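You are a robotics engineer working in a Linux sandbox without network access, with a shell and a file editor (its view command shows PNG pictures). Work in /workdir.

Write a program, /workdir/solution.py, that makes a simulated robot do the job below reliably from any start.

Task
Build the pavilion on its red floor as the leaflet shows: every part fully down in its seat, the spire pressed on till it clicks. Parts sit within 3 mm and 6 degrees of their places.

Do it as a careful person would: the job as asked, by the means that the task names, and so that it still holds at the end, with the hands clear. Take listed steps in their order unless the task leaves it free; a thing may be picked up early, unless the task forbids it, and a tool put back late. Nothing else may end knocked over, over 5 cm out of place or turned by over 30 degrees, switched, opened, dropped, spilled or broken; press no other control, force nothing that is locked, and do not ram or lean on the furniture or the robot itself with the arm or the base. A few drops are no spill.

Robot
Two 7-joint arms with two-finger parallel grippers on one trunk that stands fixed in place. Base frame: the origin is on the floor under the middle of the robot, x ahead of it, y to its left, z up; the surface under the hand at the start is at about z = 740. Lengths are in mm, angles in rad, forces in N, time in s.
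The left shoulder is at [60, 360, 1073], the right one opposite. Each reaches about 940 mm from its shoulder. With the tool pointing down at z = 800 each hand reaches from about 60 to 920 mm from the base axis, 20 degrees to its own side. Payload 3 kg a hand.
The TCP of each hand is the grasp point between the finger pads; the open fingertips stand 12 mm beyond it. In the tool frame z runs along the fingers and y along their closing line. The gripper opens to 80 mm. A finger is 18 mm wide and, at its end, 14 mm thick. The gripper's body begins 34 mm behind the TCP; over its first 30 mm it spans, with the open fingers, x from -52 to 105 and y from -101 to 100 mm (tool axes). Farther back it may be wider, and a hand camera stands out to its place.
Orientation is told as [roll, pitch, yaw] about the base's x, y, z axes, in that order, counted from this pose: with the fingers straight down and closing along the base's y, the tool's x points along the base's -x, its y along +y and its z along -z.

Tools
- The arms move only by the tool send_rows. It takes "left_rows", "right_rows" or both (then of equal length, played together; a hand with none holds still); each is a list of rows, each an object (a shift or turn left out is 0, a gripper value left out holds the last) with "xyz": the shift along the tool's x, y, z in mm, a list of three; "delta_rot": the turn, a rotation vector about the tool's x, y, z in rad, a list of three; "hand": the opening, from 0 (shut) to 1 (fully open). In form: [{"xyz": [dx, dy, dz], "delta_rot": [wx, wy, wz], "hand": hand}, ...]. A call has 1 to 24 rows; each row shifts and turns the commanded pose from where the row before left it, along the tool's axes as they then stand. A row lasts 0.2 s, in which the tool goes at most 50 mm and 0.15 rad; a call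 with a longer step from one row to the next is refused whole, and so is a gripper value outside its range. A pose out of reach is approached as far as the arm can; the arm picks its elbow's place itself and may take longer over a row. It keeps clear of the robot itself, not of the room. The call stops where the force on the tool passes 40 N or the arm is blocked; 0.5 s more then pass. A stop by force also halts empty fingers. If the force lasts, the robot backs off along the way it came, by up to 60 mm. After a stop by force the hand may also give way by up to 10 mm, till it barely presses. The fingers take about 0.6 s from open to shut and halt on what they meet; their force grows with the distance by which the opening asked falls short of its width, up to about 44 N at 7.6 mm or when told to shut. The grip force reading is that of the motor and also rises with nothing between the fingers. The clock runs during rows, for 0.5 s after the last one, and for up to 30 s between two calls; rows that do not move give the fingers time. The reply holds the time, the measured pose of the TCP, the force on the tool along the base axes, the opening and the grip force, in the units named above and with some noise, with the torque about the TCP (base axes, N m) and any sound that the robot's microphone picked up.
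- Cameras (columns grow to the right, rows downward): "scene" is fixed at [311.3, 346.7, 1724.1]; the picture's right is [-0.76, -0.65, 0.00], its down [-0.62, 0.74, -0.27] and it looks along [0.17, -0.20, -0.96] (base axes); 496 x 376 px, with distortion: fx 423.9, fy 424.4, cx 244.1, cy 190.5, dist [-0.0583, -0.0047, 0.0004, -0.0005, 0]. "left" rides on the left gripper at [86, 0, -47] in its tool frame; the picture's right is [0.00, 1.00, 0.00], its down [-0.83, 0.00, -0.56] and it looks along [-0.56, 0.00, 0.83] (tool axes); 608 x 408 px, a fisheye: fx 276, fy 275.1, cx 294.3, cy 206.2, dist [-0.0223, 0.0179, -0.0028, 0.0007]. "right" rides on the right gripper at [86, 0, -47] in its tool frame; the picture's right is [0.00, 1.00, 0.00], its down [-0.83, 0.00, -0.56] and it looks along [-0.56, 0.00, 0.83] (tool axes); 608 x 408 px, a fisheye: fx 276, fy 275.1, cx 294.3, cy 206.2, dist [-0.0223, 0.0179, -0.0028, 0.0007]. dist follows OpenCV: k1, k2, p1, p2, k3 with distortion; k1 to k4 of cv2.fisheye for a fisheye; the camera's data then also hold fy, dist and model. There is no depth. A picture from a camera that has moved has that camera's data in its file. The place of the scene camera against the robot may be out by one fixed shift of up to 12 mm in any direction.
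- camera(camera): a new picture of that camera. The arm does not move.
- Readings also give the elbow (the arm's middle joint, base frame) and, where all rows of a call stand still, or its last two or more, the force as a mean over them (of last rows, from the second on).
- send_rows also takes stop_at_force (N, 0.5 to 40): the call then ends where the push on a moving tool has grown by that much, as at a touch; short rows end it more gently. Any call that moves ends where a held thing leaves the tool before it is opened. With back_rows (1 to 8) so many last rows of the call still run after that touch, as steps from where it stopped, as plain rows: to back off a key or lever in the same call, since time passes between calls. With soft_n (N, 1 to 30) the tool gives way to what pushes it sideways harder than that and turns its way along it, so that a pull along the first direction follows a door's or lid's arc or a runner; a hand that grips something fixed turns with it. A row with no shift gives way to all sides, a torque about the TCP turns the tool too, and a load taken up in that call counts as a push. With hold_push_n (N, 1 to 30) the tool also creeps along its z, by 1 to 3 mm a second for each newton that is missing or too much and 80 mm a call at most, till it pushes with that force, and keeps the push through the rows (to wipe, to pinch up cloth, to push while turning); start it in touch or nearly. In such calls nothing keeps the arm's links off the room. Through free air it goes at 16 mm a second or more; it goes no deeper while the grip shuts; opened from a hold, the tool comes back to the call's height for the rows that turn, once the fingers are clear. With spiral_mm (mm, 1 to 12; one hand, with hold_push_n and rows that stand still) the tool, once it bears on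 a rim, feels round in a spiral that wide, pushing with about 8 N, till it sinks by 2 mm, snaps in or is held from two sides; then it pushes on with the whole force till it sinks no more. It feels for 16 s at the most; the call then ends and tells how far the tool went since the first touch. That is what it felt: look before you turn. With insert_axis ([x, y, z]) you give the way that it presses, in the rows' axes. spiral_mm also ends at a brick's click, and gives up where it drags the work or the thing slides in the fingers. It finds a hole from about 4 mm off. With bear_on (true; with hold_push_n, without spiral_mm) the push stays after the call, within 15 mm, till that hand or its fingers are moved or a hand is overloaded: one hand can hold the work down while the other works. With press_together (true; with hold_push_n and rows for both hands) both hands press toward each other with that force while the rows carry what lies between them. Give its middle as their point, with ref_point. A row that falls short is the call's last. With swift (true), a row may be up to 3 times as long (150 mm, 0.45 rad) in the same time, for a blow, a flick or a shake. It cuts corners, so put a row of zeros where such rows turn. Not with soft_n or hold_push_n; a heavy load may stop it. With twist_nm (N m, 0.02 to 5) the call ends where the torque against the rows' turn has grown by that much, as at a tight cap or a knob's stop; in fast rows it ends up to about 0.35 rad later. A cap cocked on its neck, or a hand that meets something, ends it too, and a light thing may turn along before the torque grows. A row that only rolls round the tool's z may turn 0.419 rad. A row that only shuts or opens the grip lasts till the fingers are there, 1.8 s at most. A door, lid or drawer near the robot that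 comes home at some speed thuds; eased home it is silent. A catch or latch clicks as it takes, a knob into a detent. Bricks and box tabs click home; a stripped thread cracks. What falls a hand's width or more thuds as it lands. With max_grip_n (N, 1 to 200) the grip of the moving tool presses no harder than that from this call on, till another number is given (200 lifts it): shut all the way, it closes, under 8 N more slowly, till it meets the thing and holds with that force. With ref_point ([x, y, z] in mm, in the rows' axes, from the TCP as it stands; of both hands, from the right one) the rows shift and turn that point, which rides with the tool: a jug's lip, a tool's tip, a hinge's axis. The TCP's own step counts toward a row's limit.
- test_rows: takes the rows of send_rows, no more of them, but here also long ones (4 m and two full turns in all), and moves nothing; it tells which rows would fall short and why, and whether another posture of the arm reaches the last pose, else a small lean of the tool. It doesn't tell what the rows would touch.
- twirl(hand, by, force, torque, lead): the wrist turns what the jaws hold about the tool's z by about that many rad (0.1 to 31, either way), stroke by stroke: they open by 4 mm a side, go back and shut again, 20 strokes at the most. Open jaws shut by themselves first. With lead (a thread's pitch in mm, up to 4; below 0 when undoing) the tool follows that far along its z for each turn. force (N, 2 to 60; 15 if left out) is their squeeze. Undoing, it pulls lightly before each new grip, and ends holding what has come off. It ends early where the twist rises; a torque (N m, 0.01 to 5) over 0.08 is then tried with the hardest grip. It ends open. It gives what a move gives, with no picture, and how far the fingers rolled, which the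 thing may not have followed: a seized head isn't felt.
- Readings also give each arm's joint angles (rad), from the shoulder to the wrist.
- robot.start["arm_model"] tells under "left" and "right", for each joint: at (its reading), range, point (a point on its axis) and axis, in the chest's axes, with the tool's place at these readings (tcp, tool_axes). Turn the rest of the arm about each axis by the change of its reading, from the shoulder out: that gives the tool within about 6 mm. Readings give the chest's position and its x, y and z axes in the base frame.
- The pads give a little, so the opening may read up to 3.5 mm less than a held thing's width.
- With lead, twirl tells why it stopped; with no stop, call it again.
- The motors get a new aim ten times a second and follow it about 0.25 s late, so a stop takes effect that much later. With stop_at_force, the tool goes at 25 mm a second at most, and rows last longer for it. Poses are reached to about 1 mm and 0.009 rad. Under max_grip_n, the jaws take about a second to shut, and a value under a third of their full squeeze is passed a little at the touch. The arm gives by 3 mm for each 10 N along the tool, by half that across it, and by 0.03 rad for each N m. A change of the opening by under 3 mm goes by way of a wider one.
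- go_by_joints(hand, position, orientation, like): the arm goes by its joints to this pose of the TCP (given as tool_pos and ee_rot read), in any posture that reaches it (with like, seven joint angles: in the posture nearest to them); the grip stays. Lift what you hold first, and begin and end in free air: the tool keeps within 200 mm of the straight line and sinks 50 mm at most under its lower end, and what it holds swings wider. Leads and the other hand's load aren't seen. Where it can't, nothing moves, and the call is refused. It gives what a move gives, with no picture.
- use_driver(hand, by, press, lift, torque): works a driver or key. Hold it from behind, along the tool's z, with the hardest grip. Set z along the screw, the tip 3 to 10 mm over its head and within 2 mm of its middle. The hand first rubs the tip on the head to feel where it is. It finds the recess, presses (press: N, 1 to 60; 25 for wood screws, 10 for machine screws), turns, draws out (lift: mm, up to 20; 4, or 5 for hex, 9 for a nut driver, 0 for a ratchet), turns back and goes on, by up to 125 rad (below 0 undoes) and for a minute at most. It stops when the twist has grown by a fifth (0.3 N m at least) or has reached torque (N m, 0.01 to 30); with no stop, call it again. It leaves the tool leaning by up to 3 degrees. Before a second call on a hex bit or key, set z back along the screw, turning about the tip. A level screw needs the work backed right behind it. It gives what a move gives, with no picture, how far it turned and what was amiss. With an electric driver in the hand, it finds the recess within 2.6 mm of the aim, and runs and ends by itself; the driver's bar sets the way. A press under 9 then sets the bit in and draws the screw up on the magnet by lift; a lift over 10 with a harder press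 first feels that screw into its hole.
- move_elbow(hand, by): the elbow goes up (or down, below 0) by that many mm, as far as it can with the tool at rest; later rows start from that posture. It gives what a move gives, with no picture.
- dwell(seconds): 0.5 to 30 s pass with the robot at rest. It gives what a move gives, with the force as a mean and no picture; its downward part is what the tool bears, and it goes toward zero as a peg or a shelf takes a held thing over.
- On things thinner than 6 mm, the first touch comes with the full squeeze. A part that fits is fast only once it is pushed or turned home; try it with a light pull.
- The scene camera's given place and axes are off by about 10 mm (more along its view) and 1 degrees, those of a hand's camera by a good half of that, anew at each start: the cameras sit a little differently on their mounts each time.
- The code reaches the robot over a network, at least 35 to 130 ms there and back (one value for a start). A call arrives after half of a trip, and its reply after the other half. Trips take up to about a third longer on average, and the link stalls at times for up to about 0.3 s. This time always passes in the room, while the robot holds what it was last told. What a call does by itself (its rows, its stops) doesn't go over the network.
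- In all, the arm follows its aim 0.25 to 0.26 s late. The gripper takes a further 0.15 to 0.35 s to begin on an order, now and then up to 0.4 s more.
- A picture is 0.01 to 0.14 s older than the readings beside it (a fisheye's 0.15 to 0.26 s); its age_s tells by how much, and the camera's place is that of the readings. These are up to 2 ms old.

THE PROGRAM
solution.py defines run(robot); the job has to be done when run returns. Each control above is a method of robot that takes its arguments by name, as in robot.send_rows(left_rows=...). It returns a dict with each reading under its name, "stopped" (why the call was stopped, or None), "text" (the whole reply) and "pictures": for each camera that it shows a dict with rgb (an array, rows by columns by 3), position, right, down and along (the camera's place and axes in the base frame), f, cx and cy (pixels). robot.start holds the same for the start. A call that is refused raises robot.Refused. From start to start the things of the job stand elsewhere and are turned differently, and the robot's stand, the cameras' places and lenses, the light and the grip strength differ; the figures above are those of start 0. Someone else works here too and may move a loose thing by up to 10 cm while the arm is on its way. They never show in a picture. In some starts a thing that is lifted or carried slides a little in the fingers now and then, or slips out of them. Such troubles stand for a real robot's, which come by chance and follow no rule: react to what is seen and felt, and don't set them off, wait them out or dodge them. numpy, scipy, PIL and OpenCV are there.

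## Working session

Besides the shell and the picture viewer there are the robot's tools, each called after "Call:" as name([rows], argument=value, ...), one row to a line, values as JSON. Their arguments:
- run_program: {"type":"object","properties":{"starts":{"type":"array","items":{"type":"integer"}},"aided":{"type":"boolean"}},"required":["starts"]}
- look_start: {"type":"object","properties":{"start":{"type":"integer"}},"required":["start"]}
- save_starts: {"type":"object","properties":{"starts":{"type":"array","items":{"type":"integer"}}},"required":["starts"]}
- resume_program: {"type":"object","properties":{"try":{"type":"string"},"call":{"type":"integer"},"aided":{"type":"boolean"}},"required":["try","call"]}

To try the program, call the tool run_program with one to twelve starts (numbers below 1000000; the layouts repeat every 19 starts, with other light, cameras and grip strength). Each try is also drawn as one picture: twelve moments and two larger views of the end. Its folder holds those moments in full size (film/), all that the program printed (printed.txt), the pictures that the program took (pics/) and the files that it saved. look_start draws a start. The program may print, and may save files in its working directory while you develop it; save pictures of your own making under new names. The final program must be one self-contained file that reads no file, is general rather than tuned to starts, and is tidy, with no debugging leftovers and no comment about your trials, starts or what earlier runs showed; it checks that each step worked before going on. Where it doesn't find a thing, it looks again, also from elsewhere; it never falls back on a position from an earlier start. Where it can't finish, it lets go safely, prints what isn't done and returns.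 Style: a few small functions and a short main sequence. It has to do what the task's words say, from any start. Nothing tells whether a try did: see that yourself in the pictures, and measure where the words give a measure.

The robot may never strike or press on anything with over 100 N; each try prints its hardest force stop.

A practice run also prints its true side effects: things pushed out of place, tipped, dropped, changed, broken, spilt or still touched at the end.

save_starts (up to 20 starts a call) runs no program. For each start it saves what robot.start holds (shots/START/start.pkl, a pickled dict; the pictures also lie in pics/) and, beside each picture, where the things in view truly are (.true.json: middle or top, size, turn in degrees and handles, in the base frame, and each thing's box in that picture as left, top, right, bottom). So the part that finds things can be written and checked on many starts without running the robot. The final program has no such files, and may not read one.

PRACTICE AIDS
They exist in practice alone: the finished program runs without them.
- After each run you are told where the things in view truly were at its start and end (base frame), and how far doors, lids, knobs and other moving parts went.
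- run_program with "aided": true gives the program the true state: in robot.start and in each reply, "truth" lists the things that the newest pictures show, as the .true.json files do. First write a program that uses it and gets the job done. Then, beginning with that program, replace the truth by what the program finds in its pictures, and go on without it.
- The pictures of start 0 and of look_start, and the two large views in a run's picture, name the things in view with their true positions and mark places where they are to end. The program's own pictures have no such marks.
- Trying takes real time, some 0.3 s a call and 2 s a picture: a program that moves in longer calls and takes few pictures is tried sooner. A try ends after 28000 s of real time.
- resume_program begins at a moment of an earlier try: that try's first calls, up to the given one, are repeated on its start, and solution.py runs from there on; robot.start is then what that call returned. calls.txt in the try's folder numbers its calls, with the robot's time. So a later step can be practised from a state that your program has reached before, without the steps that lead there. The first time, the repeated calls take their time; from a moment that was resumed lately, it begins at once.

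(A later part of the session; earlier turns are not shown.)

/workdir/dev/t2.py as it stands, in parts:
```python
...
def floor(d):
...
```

Call:
run_program(starts=[176,177,178,179,180,181,182,183,184,185,186,187])

```text
start 176: the program ran to its end; ended at 632 s after 354 calls; force stops 0; side effects: none; picture: runs/054_start176/film.png
truly, at the start (base frame, mm): pavilion floor middle [711.0, 162.0, 754.0], turned 78.0 degrees; foam pillar middle [697.0, 441.0, 811.0], turned -100.0 degrees; foam pillar middle [684.0, 370.0, 811.0], turned -100.0 degrees; foam pillar middle [805.0, 421.0, 811.0], turned -100.0 degrees; foam pillar middle [792.0, 350.0, 811.0], turned -100.0 degrees; foam railing middle [613.0, 456.0, 776.0], turned -100.0 degrees; foam railing middle [600.0, 385.0, 776.0], turned -100.0 degrees; flower urn middle [567.0, -158.0, 776.0], turned -122.0 degrees; pavilion roof middle [750.0, -56.0, 763.0], turned -143.0 degrees; onion dome middle [582.0, -23.0, 770.0], turned -89.0 degrees; spire middle [501.0, 150.0, 758.0], turned 169.0 degrees; foam ladybird middle [607.0, -285.0, 749.0], turned -90.0 degrees; drying block middle [690.0, 405.0, 751.0], turned -100.0 degrees; large petal ring middle [752.0, -290.0, 745.0], turned -82.0 degrees; leaf pair middle [522.0, -300.0, 746.0], turned -96.0 degrees
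truly, at the end (base frame, mm): pavilion floor middle [712.0, 161.0, 754.0], turned 78.0 degrees; foam pillar middle [773.0, 201.0, 816.0], turned -102.0 degrees; foam pillar middle [650.0, 121.0, 816.0], turned -102.0 degrees; foam pillar middle [752.0, 99.0, 816.0], turned -103.0 degrees; foam pillar middle [672.0, 223.0, 816.0], turned -102.0 degrees; foam railing middle [723.0, 212.0, 781.0], turned 77.0 degrees; foam railing middle [700.0, 110.0, 781.0], turned -102.0 degrees; flower urn middle [712.0, 161.0, 789.0], turned -119.0 degrees; pavilion roof middle [712.0, 162.0, 891.0], turned -102.0 degrees; onion dome middle [713.0, 161.0, 932.0], turned -56.0 degrees; spire middle [713.0, 161.0, 970.0], turned 173.0 degrees; drying block middle [684.0, 388.0, 751.0], turned -95.0 degrees; leaflet middle [1023.0, 262.0, 873.0], turned -87.0 degrees
The pavilion is built.

start 177: the program ran to its end; ended at 694 s after 378 calls; force stops 0; side effects: none; picture: runs/054_start177/film.png
truly, at the start (base frame, mm): pavilion floor middle [630.0, 171.0, 754.0], turned -92.0 degrees; foam pillar middle [655.0, 397.0, 811.0], turned -102.0 degrees; foam pillar middle [640.0, 326.0, 811.0], turned -102.0 degrees; foam pillar middle [762.0, 374.0, 811.0], turned -102.0 degrees; foam pillar middle [748.0, 304.0, 811.0], turned -102.0 degrees; foam railing middle [572.0, 414.0, 776.0], turned -102.0 degrees; foam railing middle [557.0, 344.0, 776.0], turned -102.0 degrees; flower urn middle [445.0, 313.0, 776.0], turned -11.0 degrees; pavilion roof middle [746.0, -25.0, 763.0], turned -103.0 degrees; onion dome middle [472.0, 93.0, 770.0], turned 135.0 degrees; spire middle [586.0, -3.0, 758.0], turned 83.0 degrees; large petal ring middle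 [702.0, -290.0, 745.0], turned -82.0 degrees; foam ladybird middle [557.0, -285.0, 749.0], turned -90.0 degrees; leaf pair middle [472.0, -300.0, 746.0], turned -96.0 degrees; seed disc middle [557.0, -375.0, 746.0], turned -90.0 degrees; drying block middle [647.0, 362.0, 751.0], turned -102.0 degrees
truly, at the end (base frame, mm): pavilion floor middle [630.0, 160.0, 754.0], turned -92.0 degrees; foam pillar middle [684.0, 209.0, 816.0], turned -91.0 degrees; foam pillar middle [577.0, 109.0, 816.0], turned -92.0 degrees; foam pillar middle [681.0, 106.0, 816.0], turned -92.0 degrees; foam pillar middle [581.0, 213.0, 816.0], turned -92.0 degrees; foam railing middle [632.0, 212.0, 781.0], turned -92.0 degrees; foam railing middle [629.0, 108.0, 781.0], turned -92.0 degrees; flower urn middle [630.0, 159.0, 789.0], turned -9.0 degrees; pavilion roof middle [631.0, 160.0, 891.0], turned -92.0 degrees; onion dome middle [631.0, 159.0, 932.0], turned 163.0 degrees; spire middle [631.0, 159.0, 970.0], turned 82.0 degrees; drying block middle [648.0, 376.0, 751.0], turned -100.0 degrees; leaflet middle [961.0, 152.0, 873.0], turned -94.0 degrees; leaf pair middle [472.0, -300.0, 746.0], turned -96.0 degrees; clock stalk middle [555.0, -500.0, 787.0], turned -90.0 degrees; seed disc middle [557.0, -375.0, 746.0], turned -90.0 degrees
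The pavilion is built.

start 178: the program ran to its end; ended at 639 s after 317 calls; force stops 0; side effects: none; picture: runs/054_start178/film.png
truly, at the start (base frame, mm): pavilion floor middle [638.0, 259.0, 754.0], turned 19.0 degrees; foam pillar middle [529.0, 509.0, 811.0], turned -101.0 degrees; foam pillar middle [515.0, 439.0, 811.0], turned -101.0 degrees; foam pillar middle [637.0, 488.0, 811.0], turned -101.0 degrees; foam pillar middle [623.0, 417.0, 811.0], turned -101.0 degrees; foam railing middle [446.0, 526.0, 776.0], turned -101.0 degrees; foam railing middle [431.0, 455.0, 776.0], turned -101.0 degrees; flower urn middle [416.0, 257.0, 776.0], turned -36.0 degrees; pavilion roof middle [552.0, 49.0, 763.0], turned -71.0 degrees; onion dome middle [396.0, 62.0, 770.0], turned 92.0 degrees; spire middle [495.0, 253.0, 758.0], turned -140.0 degrees; drying block middle [522.0, 474.0, 751.0], turned -101.0 degrees; foam ladybird middle [507.0, -185.0, 749.0], turned -90.0 degrees; leaf pair middle [422.0, -200.0, 746.0], turned -96.0 degrees; large petal ring middle [652.0, -190.0, 745.0], turned -82.0 degrees; seed disc middle [507.0, -275.0, 746.0], turned -90.0 degrees
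truly, at the end (base frame, mm): pavilion floor middle [637.0, 260.0, 754.0], turned 18.0 degrees; foam pillar middle [703.0, 227.0, 816.0], turned -72.0 degrees; foam pillar middle [571.0, 293.0, 816.0], turned -72.0 degrees; foam pillar middle [604.0, 194.0, 816.0], turned -72.0 degrees; foam pillar middle [670.0, 325.0, 816.0], turned -71.0 degrees; foam railing middle [686.0, 276.0, 781.0], turned 18.0 degrees; foam railing middle [588.0, 243.0, 781.0], turned 18.0 degrees; flower urn middle [637.0, 259.0, 789.0], turned -33.0 degrees; pavilion roof middle [637.0, 260.0, 891.0], turned -71.0 degrees; onion dome middle [636.0, 260.0, 932.0], turned 66.0 degrees; spire middle [636.0, 260.0, 970.0], turned -136.0 degrees; leaflet middle [899.0, 339.0, 873.0], turned -93.0 degrees; drying block middle [522.0, 474.0, 751.0], turned -101.0 degrees; clock stalk middle [505.0, -400.0, 787.0], turned -90.0 degrees
The pavilion is built.

start 179: the program ran to its end; ended at 773 s after 381 calls; force stops 0; side effects: none; picture: runs/054_start179/film.png
truly, at the start (base frame, mm): pavilion floor middle [548.0, 228.0, 754.0], turned -93.0 degrees; foam pillar middle [520.0, 514.0, 811.0], turned -82.0 degrees; foam pillar middle [530.0, 443.0, 811.0], turned -82.0 degrees; foam pillar middle [629.0, 530.0, 811.0], turned -82.0 degrees; foam pillar middle [639.0, 459.0, 811.0], turned -82.0 degrees; foam railing middle [436.0, 502.0, 776.0], turned -82.0 degrees; foam railing middle [446.0, 430.0, 776.0], turned -82.0 degrees; flower urn middle [408.0, 326.0, 776.0], turned 114.0 degrees; pavilion roof middle [724.0, -8.0, 763.0], turned 171.0 degrees; onion dome middle [458.0, 18.0, 770.0], turned 115.0 degrees; spire middle [623.0, 114.0,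 758.0], turned 58.0 degrees; foam ladybird middle [507.0, -235.0, 749.0], turned -90.0 degrees; drying block middle [525.0, 478.0, 751.0], turned -82.0 degrees; large petal ring middle [652.0, -240.0, 745.0], turned -82.0 degrees; leaf pair middle [422.0, -250.0, 746.0], turned -96.0 degrees; seed disc middle [507.0, -325.0, 746.0], turned -90.0 degrees
truly, at the end (base frame, mm): pavilion floor middle [549.0, 227.0, 754.0], turned -93.0 degrees; foam pillar middle [599.0, 172.0, 816.0], turned -94.0 degrees; foam pillar middle [500.0, 282.0, 816.0], turned -93.0 degrees; foam pillar middle [604.0, 276.0, 816.0], turned 86.0 degrees; foam pillar middle [494.0, 178.0, 816.0], turned -93.0 degrees; foam railing middle [553.0, 279.0, 781.0], turned -93.0 degrees; foam railing middle [546.0, 176.0, 781.0], turned -94.0 degrees; flower urn middle [550.0, 228.0, 789.0], turned 111.0 degrees; pavilion roof middle [549.0, 227.0, 891.0], turned 177.0 degrees; onion dome middle [548.0, 226.0, 932.0], turned 157.0 degrees; spire middle [548.0, 226.0, 970.0], turned 114.0 degrees; drying block middle [526.0, 461.0, 751.0], turned -76.0 degrees; clock stalk middle [505.0, -450.0, 787.0], turned -90.0 degrees; seed disc middle [507.0, -325.0, 746.0], turned -90.0 degrees; leaf pair middle [422.0, -250.0, 746.0], turned -96.0 degrees
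The pavilion is built.

start 180: the program ran to its end; ended at 653 s after 343 calls; force stops 0; side effects: none; picture: runs/054_start180/film.png
truly, at the start (base frame, mm): pavilion floor middle [657.0, 228.0, 754.0], turned 147.0 degrees; foam pillar middle [710.0, 492.0, 811.0], turned -97.0 degrees; foam pillar middle [700.0, 420.0, 811.0], turned -97.0 degrees; foam pillar middle [819.0, 478.0, 811.0], turned -97.0 degrees; foam pillar middle [810.0, 406.0, 811.0], turned -97.0 degrees; foam railing middle [625.0, 503.0, 776.0], turned -97.0 degrees; foam railing middle [616.0, 431.0, 776.0], turned -97.0 degrees; flower urn middle [820.0, 270.0, 776.0], turned 36.0 degrees; pavilion roof middle [723.0, 18.0, 763.0], turned -83.0 degrees; onion dome middle [563.0, 20.0, 770.0], turned 102.0 degrees; spire middle [495.0, -97.0, 758.0], turned -168.0 degrees; foam ladybird middle [607.0, -235.0, 749.0], turned -90.0 degrees; large petal ring middle [752.0, -240.0, 745.0], turned -82.0 degrees; drying block middle [705.0, 456.0, 751.0], turned -97.0 degrees; leaf pair middle [522.0, -250.0, 746.0], turned -96.0 degrees; seed disc middle [607.0, -325.0, 746.0], turned -90.0 degrees
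truly, at the end (base frame, mm): pavilion floor middle [655.0, 226.0, 754.0], turned 148.0 degrees; foam pillar middle [639.0, 297.0, 816.0], turned -122.0 degrees; foam pillar middle [671.0, 154.0, 816.0], turned -123.0 degrees; foam pillar middle [727.0, 242.0, 816.0], turned -122.0 degrees; foam pillar middle [583.0, 210.0, 816.0], turned -122.0 degrees; foam railing middle [611.0, 254.0, 781.0], turned 147.0 degrees; flower urn middle [656.0, 226.0, 789.0], turned 34.0 degrees; pavilion roof middle [656.0, 226.0, 891.0], turned -123.0 degrees; onion dome middle [657.0, 226.0, 932.0], turned 129.0 degrees; spire middle [657.0, 226.0, 970.0], turned -170.0 degrees; drying block middle [703.0, 435.0, 751.0], turned -94.0 degrees; leaflet middle [981.0, 153.0, 873.0], turned -93.0 degrees
The pavilion is built.

start 181: the program ran to its end; ended at 590 s after 316 calls; force stops 0; side effects: none; picture: runs/054_start181/film.png
truly, at the start (base frame, mm): pavilion floor middle [605.0, 190.0, 754.0], turned -72.0 degrees; foam pillar middle [607.0, 454.0, 811.0], turned -80.0 degrees; foam pillar middle [619.0, 383.0, 811.0], turned -80.0 degrees; foam pillar middle [716.0, 473.0, 811.0], turned -80.0 degrees; foam pillar middle [728.0, 402.0, 811.0], turned -80.0 degrees; foam railing middle [524.0, 440.0, 776.0], turned -80.0 degrees; foam railing middle [536.0, 369.0, 776.0], turned -80.0 degrees; flower urn middle [433.0, 57.0, 776.0], turned 99.0 degrees; pavilion roof middle [576.0, -77.0, 763.0], turned -23.0 degrees; onion dome middle [432.0, 263.0, 770.0], turned -4.0 degrees; spire middle [707.0, 57.0, 758.0], turned -15.0 degrees; drying block middle [613.0, 419.0, 751.0], turned -80.0 degrees; foam ladybird middle [507.0, -285.0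, 749.0], turned -90.0 degrees; leaf pair middle [422.0, -300.0, 746.0], turned -96.0 degrees; large petal ring middle [652.0, -290.0, 745.0], turned -82.0 degrees; leaflet middle [876.0, 151.0, 873.0], turned -91.0 degrees
truly, at the end (base frame, mm): pavilion floor middle [605.0, 189.0, 754.0], turned -72.0 degrees; foam pillar middle [671.0, 156.0, 816.0], turned 18.0 degrees; foam pillar middle [539.0, 222.0, 816.0], turned -72.0 degrees; foam pillar middle [638.0, 255.0, 816.0], turned 18.0 degrees; foam pillar middle [572.0, 124.0, 816.0], turned -72.0 degrees; foam railing middle [588.0, 239.0, 781.0], turned 108.0 degrees; foam railing middle [621.0, 140.0, 781.0], turned -72.0 degrees; flower urn middle [605.0, 189.0, 789.0], turned 104.0 degrees; pavilion roof middle [605.0, 190.0, 891.0], turned -72.0 degrees; onion dome middle [605.0, 189.0, 932.0], turned -15.0 degrees; spire middle [605.0, 189.0, 970.0], turned -13.0 degrees; leaflet middle [876.0, 151.0, 873.0], turned -91.0 degrees; drying block middle [613.0, 419.0, 751.0], turned -80.0 degrees; clock stalk middle [505.0, -500.0, 787.0], turned -90.0 degrees; leaf pair middle [422.0, -300.0, 746.0], turned -96.0 degrees; seed disc middle [507.0, -375.0, 746.0], turned -90.0 degrees
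The pavilion is built.

start 182: the program ran to its end; ended at 601 s after 331 calls; force stops 0; side effects: none; picture: runs/054_start182/film.png
truly, at the start (base frame, mm): pavilion floor middle [454.0, 179.0, 754.0], turned 177.0 degrees; foam pillar middle [464.0, 402.0, 811.0], turned -83.0 degrees; foam pillar middle [473.0, 330.0, 811.0], turned -83.0 degrees; foam pillar middle [574.0, 415.0, 811.0], turned -83.0 degrees; foam pillar middle [582.0, 344.0, 811.0], turned -83.0 degrees; foam railing middle [380.0, 392.0, 776.0], turned -83.0 degrees; foam railing middle [389.0, 320.0, 776.0], turned -83.0 degrees; flower urn middle [364.0, -175.0, 776.0], turned 146.0 degrees; pavilion roof middle [552.0, -43.0, 763.0], turned 28.0 degrees; onion dome middle [624.0, 142.0, 770.0], turned 96.0 degrees; spire middle [341.0, -54.0, 758.0], turned 153.0 degrees; drying block middle [469.0, 366.0, 751.0], turned -83.0 degrees; leaflet middle [835.0, 189.0, 873.0], turned -95.0 degrees; large petal ring middle [602.0, -290.0, 745.0], turned -82.0 degrees; foam ladybird middle [457.0, -285.0, 749.0], turned -90.0 degrees
truly, at the end (base frame, mm): pavilion floor middle [455.0, 178.0, 754.0], turned 176.0 degrees; foam pillar middle [511.0, 227.0, 816.0], turned 177.0 degrees; foam pillar middle [400.0, 129.0, 816.0], turned -95.0 degrees; foam pillar middle [407.0, 233.0, 816.0], turned -94.0 degrees; foam pillar middle [504.0, 123.0, 816.0], turned -90.0 degrees; foam railing middle [403.0, 181.0, 781.0], turned 176.0 degrees; foam railing middle [507.0, 174.0, 781.0], turned 176.0 degrees; flower urn middle [456.0, 178.0, 789.0], turned 127.0 degrees; pavilion roof middle [456.0, 178.0, 891.0], turned -4.0 degrees; onion dome middle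 [457.0, 178.0, 932.0], turned 122.0 degrees; spire middle [457.0, 178.0, 970.0], turned 149.0 degrees; drying block middle [469.0, 366.0, 751.0], turned -83.0 degrees; clock stalk middle [455.0, -500.0, 787.0], turned -90.0 degrees; seed disc middle [457.0, -375.0, 746.0], turned -90.0 degrees; leaf pair middle [372.0, -300.0, 746.0], turned -96.0 degrees; foam ladybird middle [457.0, -285.0, 749.0], turned -90.0 degrees
The pavilion is built.

start 183: the program ran to its end; ended at 690 s after 343 calls; force stops 0; side effects: none; picture: runs/054_start183/film.png
truly, at the start (base frame, mm): pavilion floor middle [571.0, 147.0, 754.0], turned -99.0 degrees; foam pillar middle [505.0, 407.0, 811.0], turned -109.0 degrees; foam pillar middle [482.0, 339.0, 811.0], turned -109.0 degrees; foam pillar middle [609.0, 372.0, 811.0], turned -109.0 degrees; foam pillar middle [587.0, 304.0, 811.0], turned -109.0 degrees; foam railing middle [425.0, 434.0, 776.0], turned -109.0 degrees; foam railing middle [402.0, 366.0, 776.0], turned -109.0 degrees; flower urn middle [462.0, -30.0, 776.0], turned 120.0 degrees; pavilion roof middle [698.0, -72.0, 763.0], turned 152.0 degrees; onion dome middle [391.0, 75.0, 770.0], turned 53.0 degrees; spire middle [422.0, 182.0, 758.0], turned -43.0 degrees; drying block middle [494.0, 373.0, 751.0], turned -109.0 degrees; leaflet middle [821.0, 283.0, 873.0], turned -97.0 degrees; large petal ring middle [602.0, -290.0, 745.0], turned -82.0 degrees; foam ladybird middle [457.0, -285.0, 749.0], turned -90.0 degrees
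truly, at the end (base frame, mm): pavilion floor middle [565.0, 125.0, 754.0], turned -98.0 degrees; foam pillar middle [624.0, 169.0, 816.0], turned -8.0 degrees; foam pillar middle [506.0, 81.0, 816.0], turned -99.0 degrees; foam pillar middle [609.0, 66.0, 816.0], turned -98.0 degrees; foam pillar middle [521.0, 184.0, 816.0], turned -98.0 degrees; foam railing middle [573.0, 177.0, 781.0], turned -98.0 degrees; foam railing middle [558.0, 74.0, 781.0], turned -98.0 degrees; flower urn middle [565.0, 124.0, 789.0], turned 141.0 degrees; pavilion roof middle [566.0, 124.0, 891.0], turned 172.0 degrees; onion dome middle [566.0, 124.0, 932.0], turned 90.0 degrees; spire middle [566.0, 124.0, 970.0], turned -36.0 degrees; clock stalk middle [455.0, -500.0, 787.0], turned -90.0 degrees; leaflet middle [821.0, 283.0, 873.0], turned -97.0 degrees; seed disc middle [457.0, -375.0, 746.0], turned -90.0 degrees; leaf pair middle [372.0, -300.0, 746.0], turned -96.0 degrees; drying block middle [494.0, 373.0, 751.0], turned -109.0 degrees
The pavilion is built.

start 184: the program ran to its end; ended at 614 s after 337 calls; force stops 0; side effects: none; picture: runs/054_start184/film.png
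truly, at the start (base frame, mm): pavilion floor middle [556.0, 235.0, 754.0], turned -72.0 degrees; foam pillar middle [570.0, 464.0, 811.0], turned -91.0 degrees; foam pillar middle [568.0, 392.0, 811.0], turned -91.0 degrees; foam pillar middle [680.0, 462.0, 811.0], turned -91.0 degrees; foam pillar middle [678.0, 390.0, 811.0], turned -91.0 degrees; foam railing middle [485.0, 466.0, 776.0], turned -91.0 degrees; foam railing middle [483.0, 394.0, 776.0], turned -91.0 degrees; flower urn middle [346.0, 51.0, 776.0], turned 168.0 degrees; pavilion roof middle [483.0, -61.0, 763.0], turned -82.0 degrees; onion dome middle [391.0, 162.0, 770.0], turned -32.0 degrees; spire middle [617.0, -34.0, 758.0], turned 156.0 degrees; drying block middle [569.0, 428.0, 751.0], turned -91.0 degrees; foam ladybird middle [457.0, -285.0, 749.0], turned -90.0 degrees; large petal ring middle [602.0, -290.0, 745.0], turned -82.0 degrees; leaf pair middle [372.0, -300.0, 746.0], turned -96.0 degrees
truly, at the end (base frame, mm): pavilion floor middle [556.0, 235.0, 754.0], turned -73.0 degrees; foam pillar middle [590.0, 300.0, 816.0], turned 17.0 degrees; foam pillar middle [522.0, 171.0, 816.0], turned -73.0 degrees; foam pillar middle [621.0, 200.0, 816.0], turned 17.0 degrees; foam pillar middle [490.0, 270.0, 816.0], turned -73.0 degrees; foam railing middle [540.0, 284.0, 781.0], turned -73.0 degrees; foam railing middle [571.0, 186.0, 781.0], turned -73.0 degrees; flower urn middle [557.0, 235.0, 789.0], turned 170.0 degrees; pavilion roof middle [556.0, 235.0, 891.0], turned -73.0 degrees; onion dome middle [557.0, 234.0, 932.0], turned -60.0 degrees; spire middle [557.0, 234.0, 970.0], turned 158.0 degrees; drying block middle [579.0, 408.0, 751.0], turned -83.0 degrees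; clock stalk middle [455.0, -500.0, 787.0], turned -90.0 degrees; seed disc middle [457.0, -375.0, 746.0], turned -90.0 degrees; leaf pair middle [372.0, -300.0, 746.0], turned -96.0 degrees; leaflet middle [875.0, 235.0, 873.0], turned -91.0 degrees
The pavilion is built.

start 185: the program ran to its end; ended at 612 s after 332 calls; force stops 0; side effects: none; picture: runs/054_start185/film.png
truly, at the start (base frame, mm): pavilion floor middle [754.0, 181.0, 754.0], turned -180.0 degrees; foam pillar middle [588.0, 437.0, 811.0], turned -81.0 degrees; foam pillar middle [599.0, 365.0, 811.0], turned -81.0 degrees; foam pillar middle [697.0, 453.0, 811.0], turned -81.0 degrees; foam pillar middle [708.0, 382.0, 811.0], turned -81.0 degrees; foam railing middle [504.0, 424.0, 776.0], turned -81.0 degrees; foam railing middle [515.0, 353.0, 776.0], turned -81.0 degrees; flower urn middle [549.0, -219.0, 776.0], turned 89.0 degrees; pavilion roof middle [569.0, -14.0, 763.0], turned -28.0 degrees; onion dome middle [536.0, 249.0, 770.0], turned -17.0 degrees; spire middle [617.0, -156.0, 758.0], turned -44.0 degrees; foam ladybird middle [557.0, -285.0, 749.0], turned -90.0 degrees; leaf pair middle [472.0, -300.0, 746.0], turned -96.0 degrees; drying block middle [594.0, 401.0, 751.0], turned -81.0 degrees; large petal ring middle [702.0, -290.0, 745.0], turned -82.0 degrees; seed disc middle [557.0, -375.0, 746.0], turned -90.0 degrees
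truly, at the end (base frame, mm): pavilion floor middle [746.0, 182.0, 754.0], turned -180.0 degrees; foam pillar middle [799.0, 234.0, 816.0], turned -90.0 degrees; foam pillar middle [695.0, 130.0, 816.0], turned -90.0 degrees; foam pillar middle [694.0, 235.0, 816.0], turned 180.0 degrees; foam pillar middle [798.0, 130.0, 816.0], turned -89.0 degrees; foam railing middle [694.0, 182.0, 781.0], turned 180.0 degrees; foam railing middle [798.0, 182.0, 781.0], turned 0.0 degrees; flower urn middle [746.0, 182.0, 789.0], turned 89.0 degrees; pavilion roof middle [746.0, 183.0, 891.0], turned 0.0 degrees; onion dome middle [746.0, 183.0, 932.0], turned 13.0 degrees; spire middle [746.0, 183.0, 970.0], turned -44.0 degrees; leaflet middle [952.0, 191.0, 873.0], turned -90.0 degrees; drying block middle [594.0, 401.0, 751.0], turned -81.0 degrees; leaf pair middle [472.0, -300.0, 746.0], turned -96.0 degrees; clock stalk middle [555.0, -500.0, 787.0], turned -90.0 degrees; seed disc middle [557.0, -375.0, 746.0], turned -90.0 degrees
The pavilion is built.

start 186: the program ran to its end; ended at 666 s after 334 calls; force stops 0; side effects: none; picture: runs/054_start186/film.png
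truly, at the start (base frame, mm): pavilion floor middle [718.0, 249.0, 754.0], turned -26.0 degrees; foam pillar middle [617.0, 511.0, 811.0], turned -90.0 degrees; foam pillar middle [617.0, 439.0, 811.0], turned -90.0 degrees; foam pillar middle [727.0, 512.0, 811.0], turned -90.0 degrees; foam pillar middle [727.0, 440.0, 811.0], turned -90.0 degrees; foam railing middle [532.0, 511.0, 776.0], turned -90.0 degrees; foam railing middle [532.0, 439.0, 776.0], turned -90.0 degrees; flower urn middle [539.0, 227.0, 776.0], turned 11.0 degrees; pavilion roof middle [672.0, -34.0, 763.0], turned 30.0 degrees; onion dome middle [547.0, 141.0, 770.0], turned -99.0 degrees; spire middle [468.0, 246.0, 758.0], turned -91.0 degrees; foam ladybird middle [557.0, -235.0, 749.0], turned -90.0 degrees; large petal ring middle [702.0, -240.0, 745.0], turned -82.0 degrees; drying block middle [617.0, 475.0, 751.0], turned -90.0 degrees; leaflet middle [958.0, 204.0, 873.0], turned -94.0 degrees; leaf pair middle [472.0, -250.0, 746.0], turned -96.0 degrees
truly, at the end (base frame, mm): pavilion floor middle [717.0, 247.0, 754.0], turned -25.0 degrees; foam pillar middle [786.0, 272.0, 816.0], turned 64.0 degrees; foam pillar middle [647.0, 222.0, 816.0], turned -115.0 degrees; foam pillar middle [692.0, 317.0, 816.0], turned 155.0 degrees; foam pillar middle [741.0, 178.0, 816.0], turned -115.0 degrees; foam railing middle [670.0, 270.0, 781.0], turned 154.0 degrees; foam railing middle [764.0, 224.0, 781.0], turned -26.0 degrees; flower urn middle [716.0, 247.0, 789.0], turned 15.0 degrees; pavilion roof middle [717.0, 247.0, 891.0], turned 65.0 degrees; onion dome middle [717.0, 247.0, 932.0], turned -79.0 degrees; spire middle [717.0, 247.0, 970.0], turned -86.0 degrees;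 leaflet middle [958.0, 204.0, 873.0], turned -94.0 degrees; drying block middle [614.0, 453.0, 751.0], turned -86.0 degrees; clock stalk middle [555.0, -450.0, 787.0], turned -90.0 degrees
The pavilion is built.

start 187: the program ran to its end; ended at 548 s after 317 calls; force stops 0; side effects: none; picture: runs/054_start187/film.png
truly, at the start (base frame, mm): pavilion floor middle [722.0, 189.0, 754.0], turned 22.0 degrees; foam pillar middle [635.0, 450.0, 811.0], turned -83.0 degrees; foam pillar middle [643.0, 379.0, 811.0], turned -83.0 degrees; foam pillar middle [744.0, 463.0, 811.0], turned -83.0 degrees; foam pillar middle [753.0, 392.0, 811.0], turned -83.0 degrees; foam railing middle [550.0, 440.0, 776.0], turned -83.0 degrees; foam railing middle [559.0, 369.0, 776.0], turned -83.0 degrees; flower urn middle [508.0, -173.0, 776.0], turned 143.0 degrees; pavilion roof middle [675.0, -41.0, 763.0], turned 116.0 degrees; onion dome middle [517.0, 240.0, 770.0], turned 173.0 degrees; spire middle [508.0, -77.0, 758.0], turned -51.0 degrees; foam ladybird middle [557.0, -285.0, 749.0], turned -90.0 degrees; leaf pair middle [472.0, -300.0, 746.0], turned -96.0 degrees; drying block middle [639.0, 415.0, 751.0], turned -83.0 degrees; large petal ring middle [702.0, -290.0, 745.0], turned -82.0 degrees; seed disc middle [557.0, -375.0, 746.0], turned -90.0 degrees
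truly, at the end (base frame, mm): pavilion floor middle [723.0, 187.0, 754.0], turned 22.0 degrees; foam pillar middle [693.0, 119.0, 816.0], turned -70.0 degrees; foam pillar middle [752.0, 254.0, 816.0], turned -68.0 degrees; foam pillar middle [790.0, 157.0, 816.0], turned -69.0 degrees; foam pillar middle [655.0, 216.0, 816.0], turned -68.0 degrees; foam railing middle [771.0, 206.0, 781.0], turned -158.0 degrees; foam railing middle [674.0, 167.0, 781.0], turned -158.0 degrees; flower urn middle [722.0, 187.0, 789.0], turned 150.0 degrees; pavilion roof middle [722.0, 186.0, 891.0], turned 112.0 degrees; onion dome middle [721.0, 187.0, 932.0], turned 152.0 degrees; spire middle [721.0, 187.0, 970.0], turned -45.0 degrees; leaflet middle [954.0, 81.0, 873.0], turned -91.0 degrees; drying block middle [639.0, 415.0, 751.0], turned -83.0 degrees; leaf pair middle [472.0, -300.0, 746.0], turned -96.0 degrees; clock stalk middle [555.0, -500.0, 787.0], turned -90.0 degrees; seed disc middle [557.0, -375.0, 746.0], turned -90.0 degrees
The pavilion is built.
```

```bash
cd /workdir; cmp solution.py dev/final_054.py && cmp solution.py runs/054_start187/solution.py && echo same; cat runs/054_start*/printed.txt | sort | uniq -c
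cat > /tmp/m.py <<'E'
import numpy as np
# floor(x,y,yaw), pillars, railings, urn, roof, dome, spire as reported at the end
D={176:((712,161,78),[(773,201,-102),(650,121,-102),(752,99,-103),(672,223,-102)],[(723,212,77),(700,110,-102)],(712,161),(712,162,-102),(713,161),(713,161)),
177:((630,160,-92),[(684,209,-91),(577,109,-92),(681,106,-92),(581,213,-92)],[(632,212,-92),(629,108,-92)],(630,159),(631,160,-92),(631,159),(631,159)),
178:((637,260,18),[(703,227,-72),(571,293,-72),(604,194,-72),(670,325,-71)],[(686,276,18),(588,243,18)],(637,259),(637,260,-71),(636,260),(636,260)),
179:((549,227,-93),[(599,172,-94),(500,282,-93),(604,276,86),(494,178,-93)],[(553,279,-93),(546,176,-94)],(550,228),(549,227,177),(548,226),(548,226)),
180:((655,226,148),[(639,297,-122),(671,154,-123),(727,242,-122),(583,210,-122)],[(611,254,147)],(656,226),(656,226,-123),(657,226),(657,226)),
181:((605,189,-72),[(671,156,18),(539,222,-72),(638,255,18),(572,124,-72)],[(588,239,108),(621,140,-72)],(605,189),(605,190,-72),(605,189),(605,189)),
182:((455,178,176),[(511,227,177),(400,129,-95),(407,233,-94),(504,123,-90)],[(403,181,176),(507,174,176)],(456,178),(456,178,-4),(457,178),(457,178)),
183:((565,125,-98),[(624,169,-8),(506,81,-99),(609,66,-98),(521,184,-98)],[(573,177,-98),(558,74,-98)],(565,124),(566,124,172),(566,124),(566,124)),
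184:((556,235,-73),[(590,300,17),(522,171,-73),(621,200,17),(490,270,-73)],[(540,284,-73),(571,186,-73)],(557,235),(556,235,-73),(557,234),(557,234)),
185:((746,182,-180),[(799,234,-90),(695,130,-90),(694,235,180),(798,130,-89)],[(694,182,180),(798,182,0)],(746,182),(746,183,0),(746,183),(746,183)),
186:((717,247,-25),[(786,272,64),(647,222,-115),(692,317,155),(741,178,-115)],[(670,270,154),(764,224,-26)],(716,247),(717,247,65),(717,247),(717,247)),
187:((723,187,22),[(693,119,-70),(752,254,-68),(790,157,-69),(655,216,-68)],[(771,206,-158),(674,167,-158)],(722,187),(722,186,112),(721,187),(721,187))}
for k,(f,P,R,u,r,d,s) in D.items():
    a=np.radians(f[2]); M=np.array([[np.cos(a),np.sin(a)],[-np.sin(a),np.cos(a)]]); L=lambda p:M@(np.array(p[:2])-f[:2])
    e=[np.linalg.norm(abs(L(p))-52) for p in P]+[np.linalg.norm(abs(L(p))-(52,0)) for p in R]+[np.linalg.norm(L(p)) for p in (u,r,d,s)]
    t=[abs((p[2]-f[2]+45)%90-45) for p in P+[r]]+[abs((p[2]-f[2]+90)%180-90) for p in R]
    print(k,'worst mm %.1f'%max(e),'worst deg',max(t))
E
python3 /tmp/m.py
python3 - <<'E'
import glob,cv2,numpy as np
f=sorted(glob.glob('/workdir/runs/054_start180/pics/*_left.png')); print(len(f))
ims=[cv2.imread(f[i])[::-1,::-1] for i in (-30,-29,-28,-1)]
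cv2.imwrite('/tmp/v/a.png',np.vstack([np.hstack(ims[:2]),np.hstack(ims[2:])]))
E
```

```text
same
     12 The pavilion is built.
176 worst mm 1.2 worst deg 1
177 worst mm 1.4 worst deg 1
178 worst mm 1.0 worst deg 1
179 worst mm 1.4 worst deg 1
180 worst mm 2.0 worst deg 1
181 worst mm 1.1 worst deg 0
182 worst mm 2.0 worst deg 4
183 worst mm 1.4 worst deg 1
184 worst mm 1.4 worst deg 0
185 worst mm 1.0 worst deg 1
186 worst mm 1.2 worst deg 1
187 worst mm 2.0 worst deg 2
109
```

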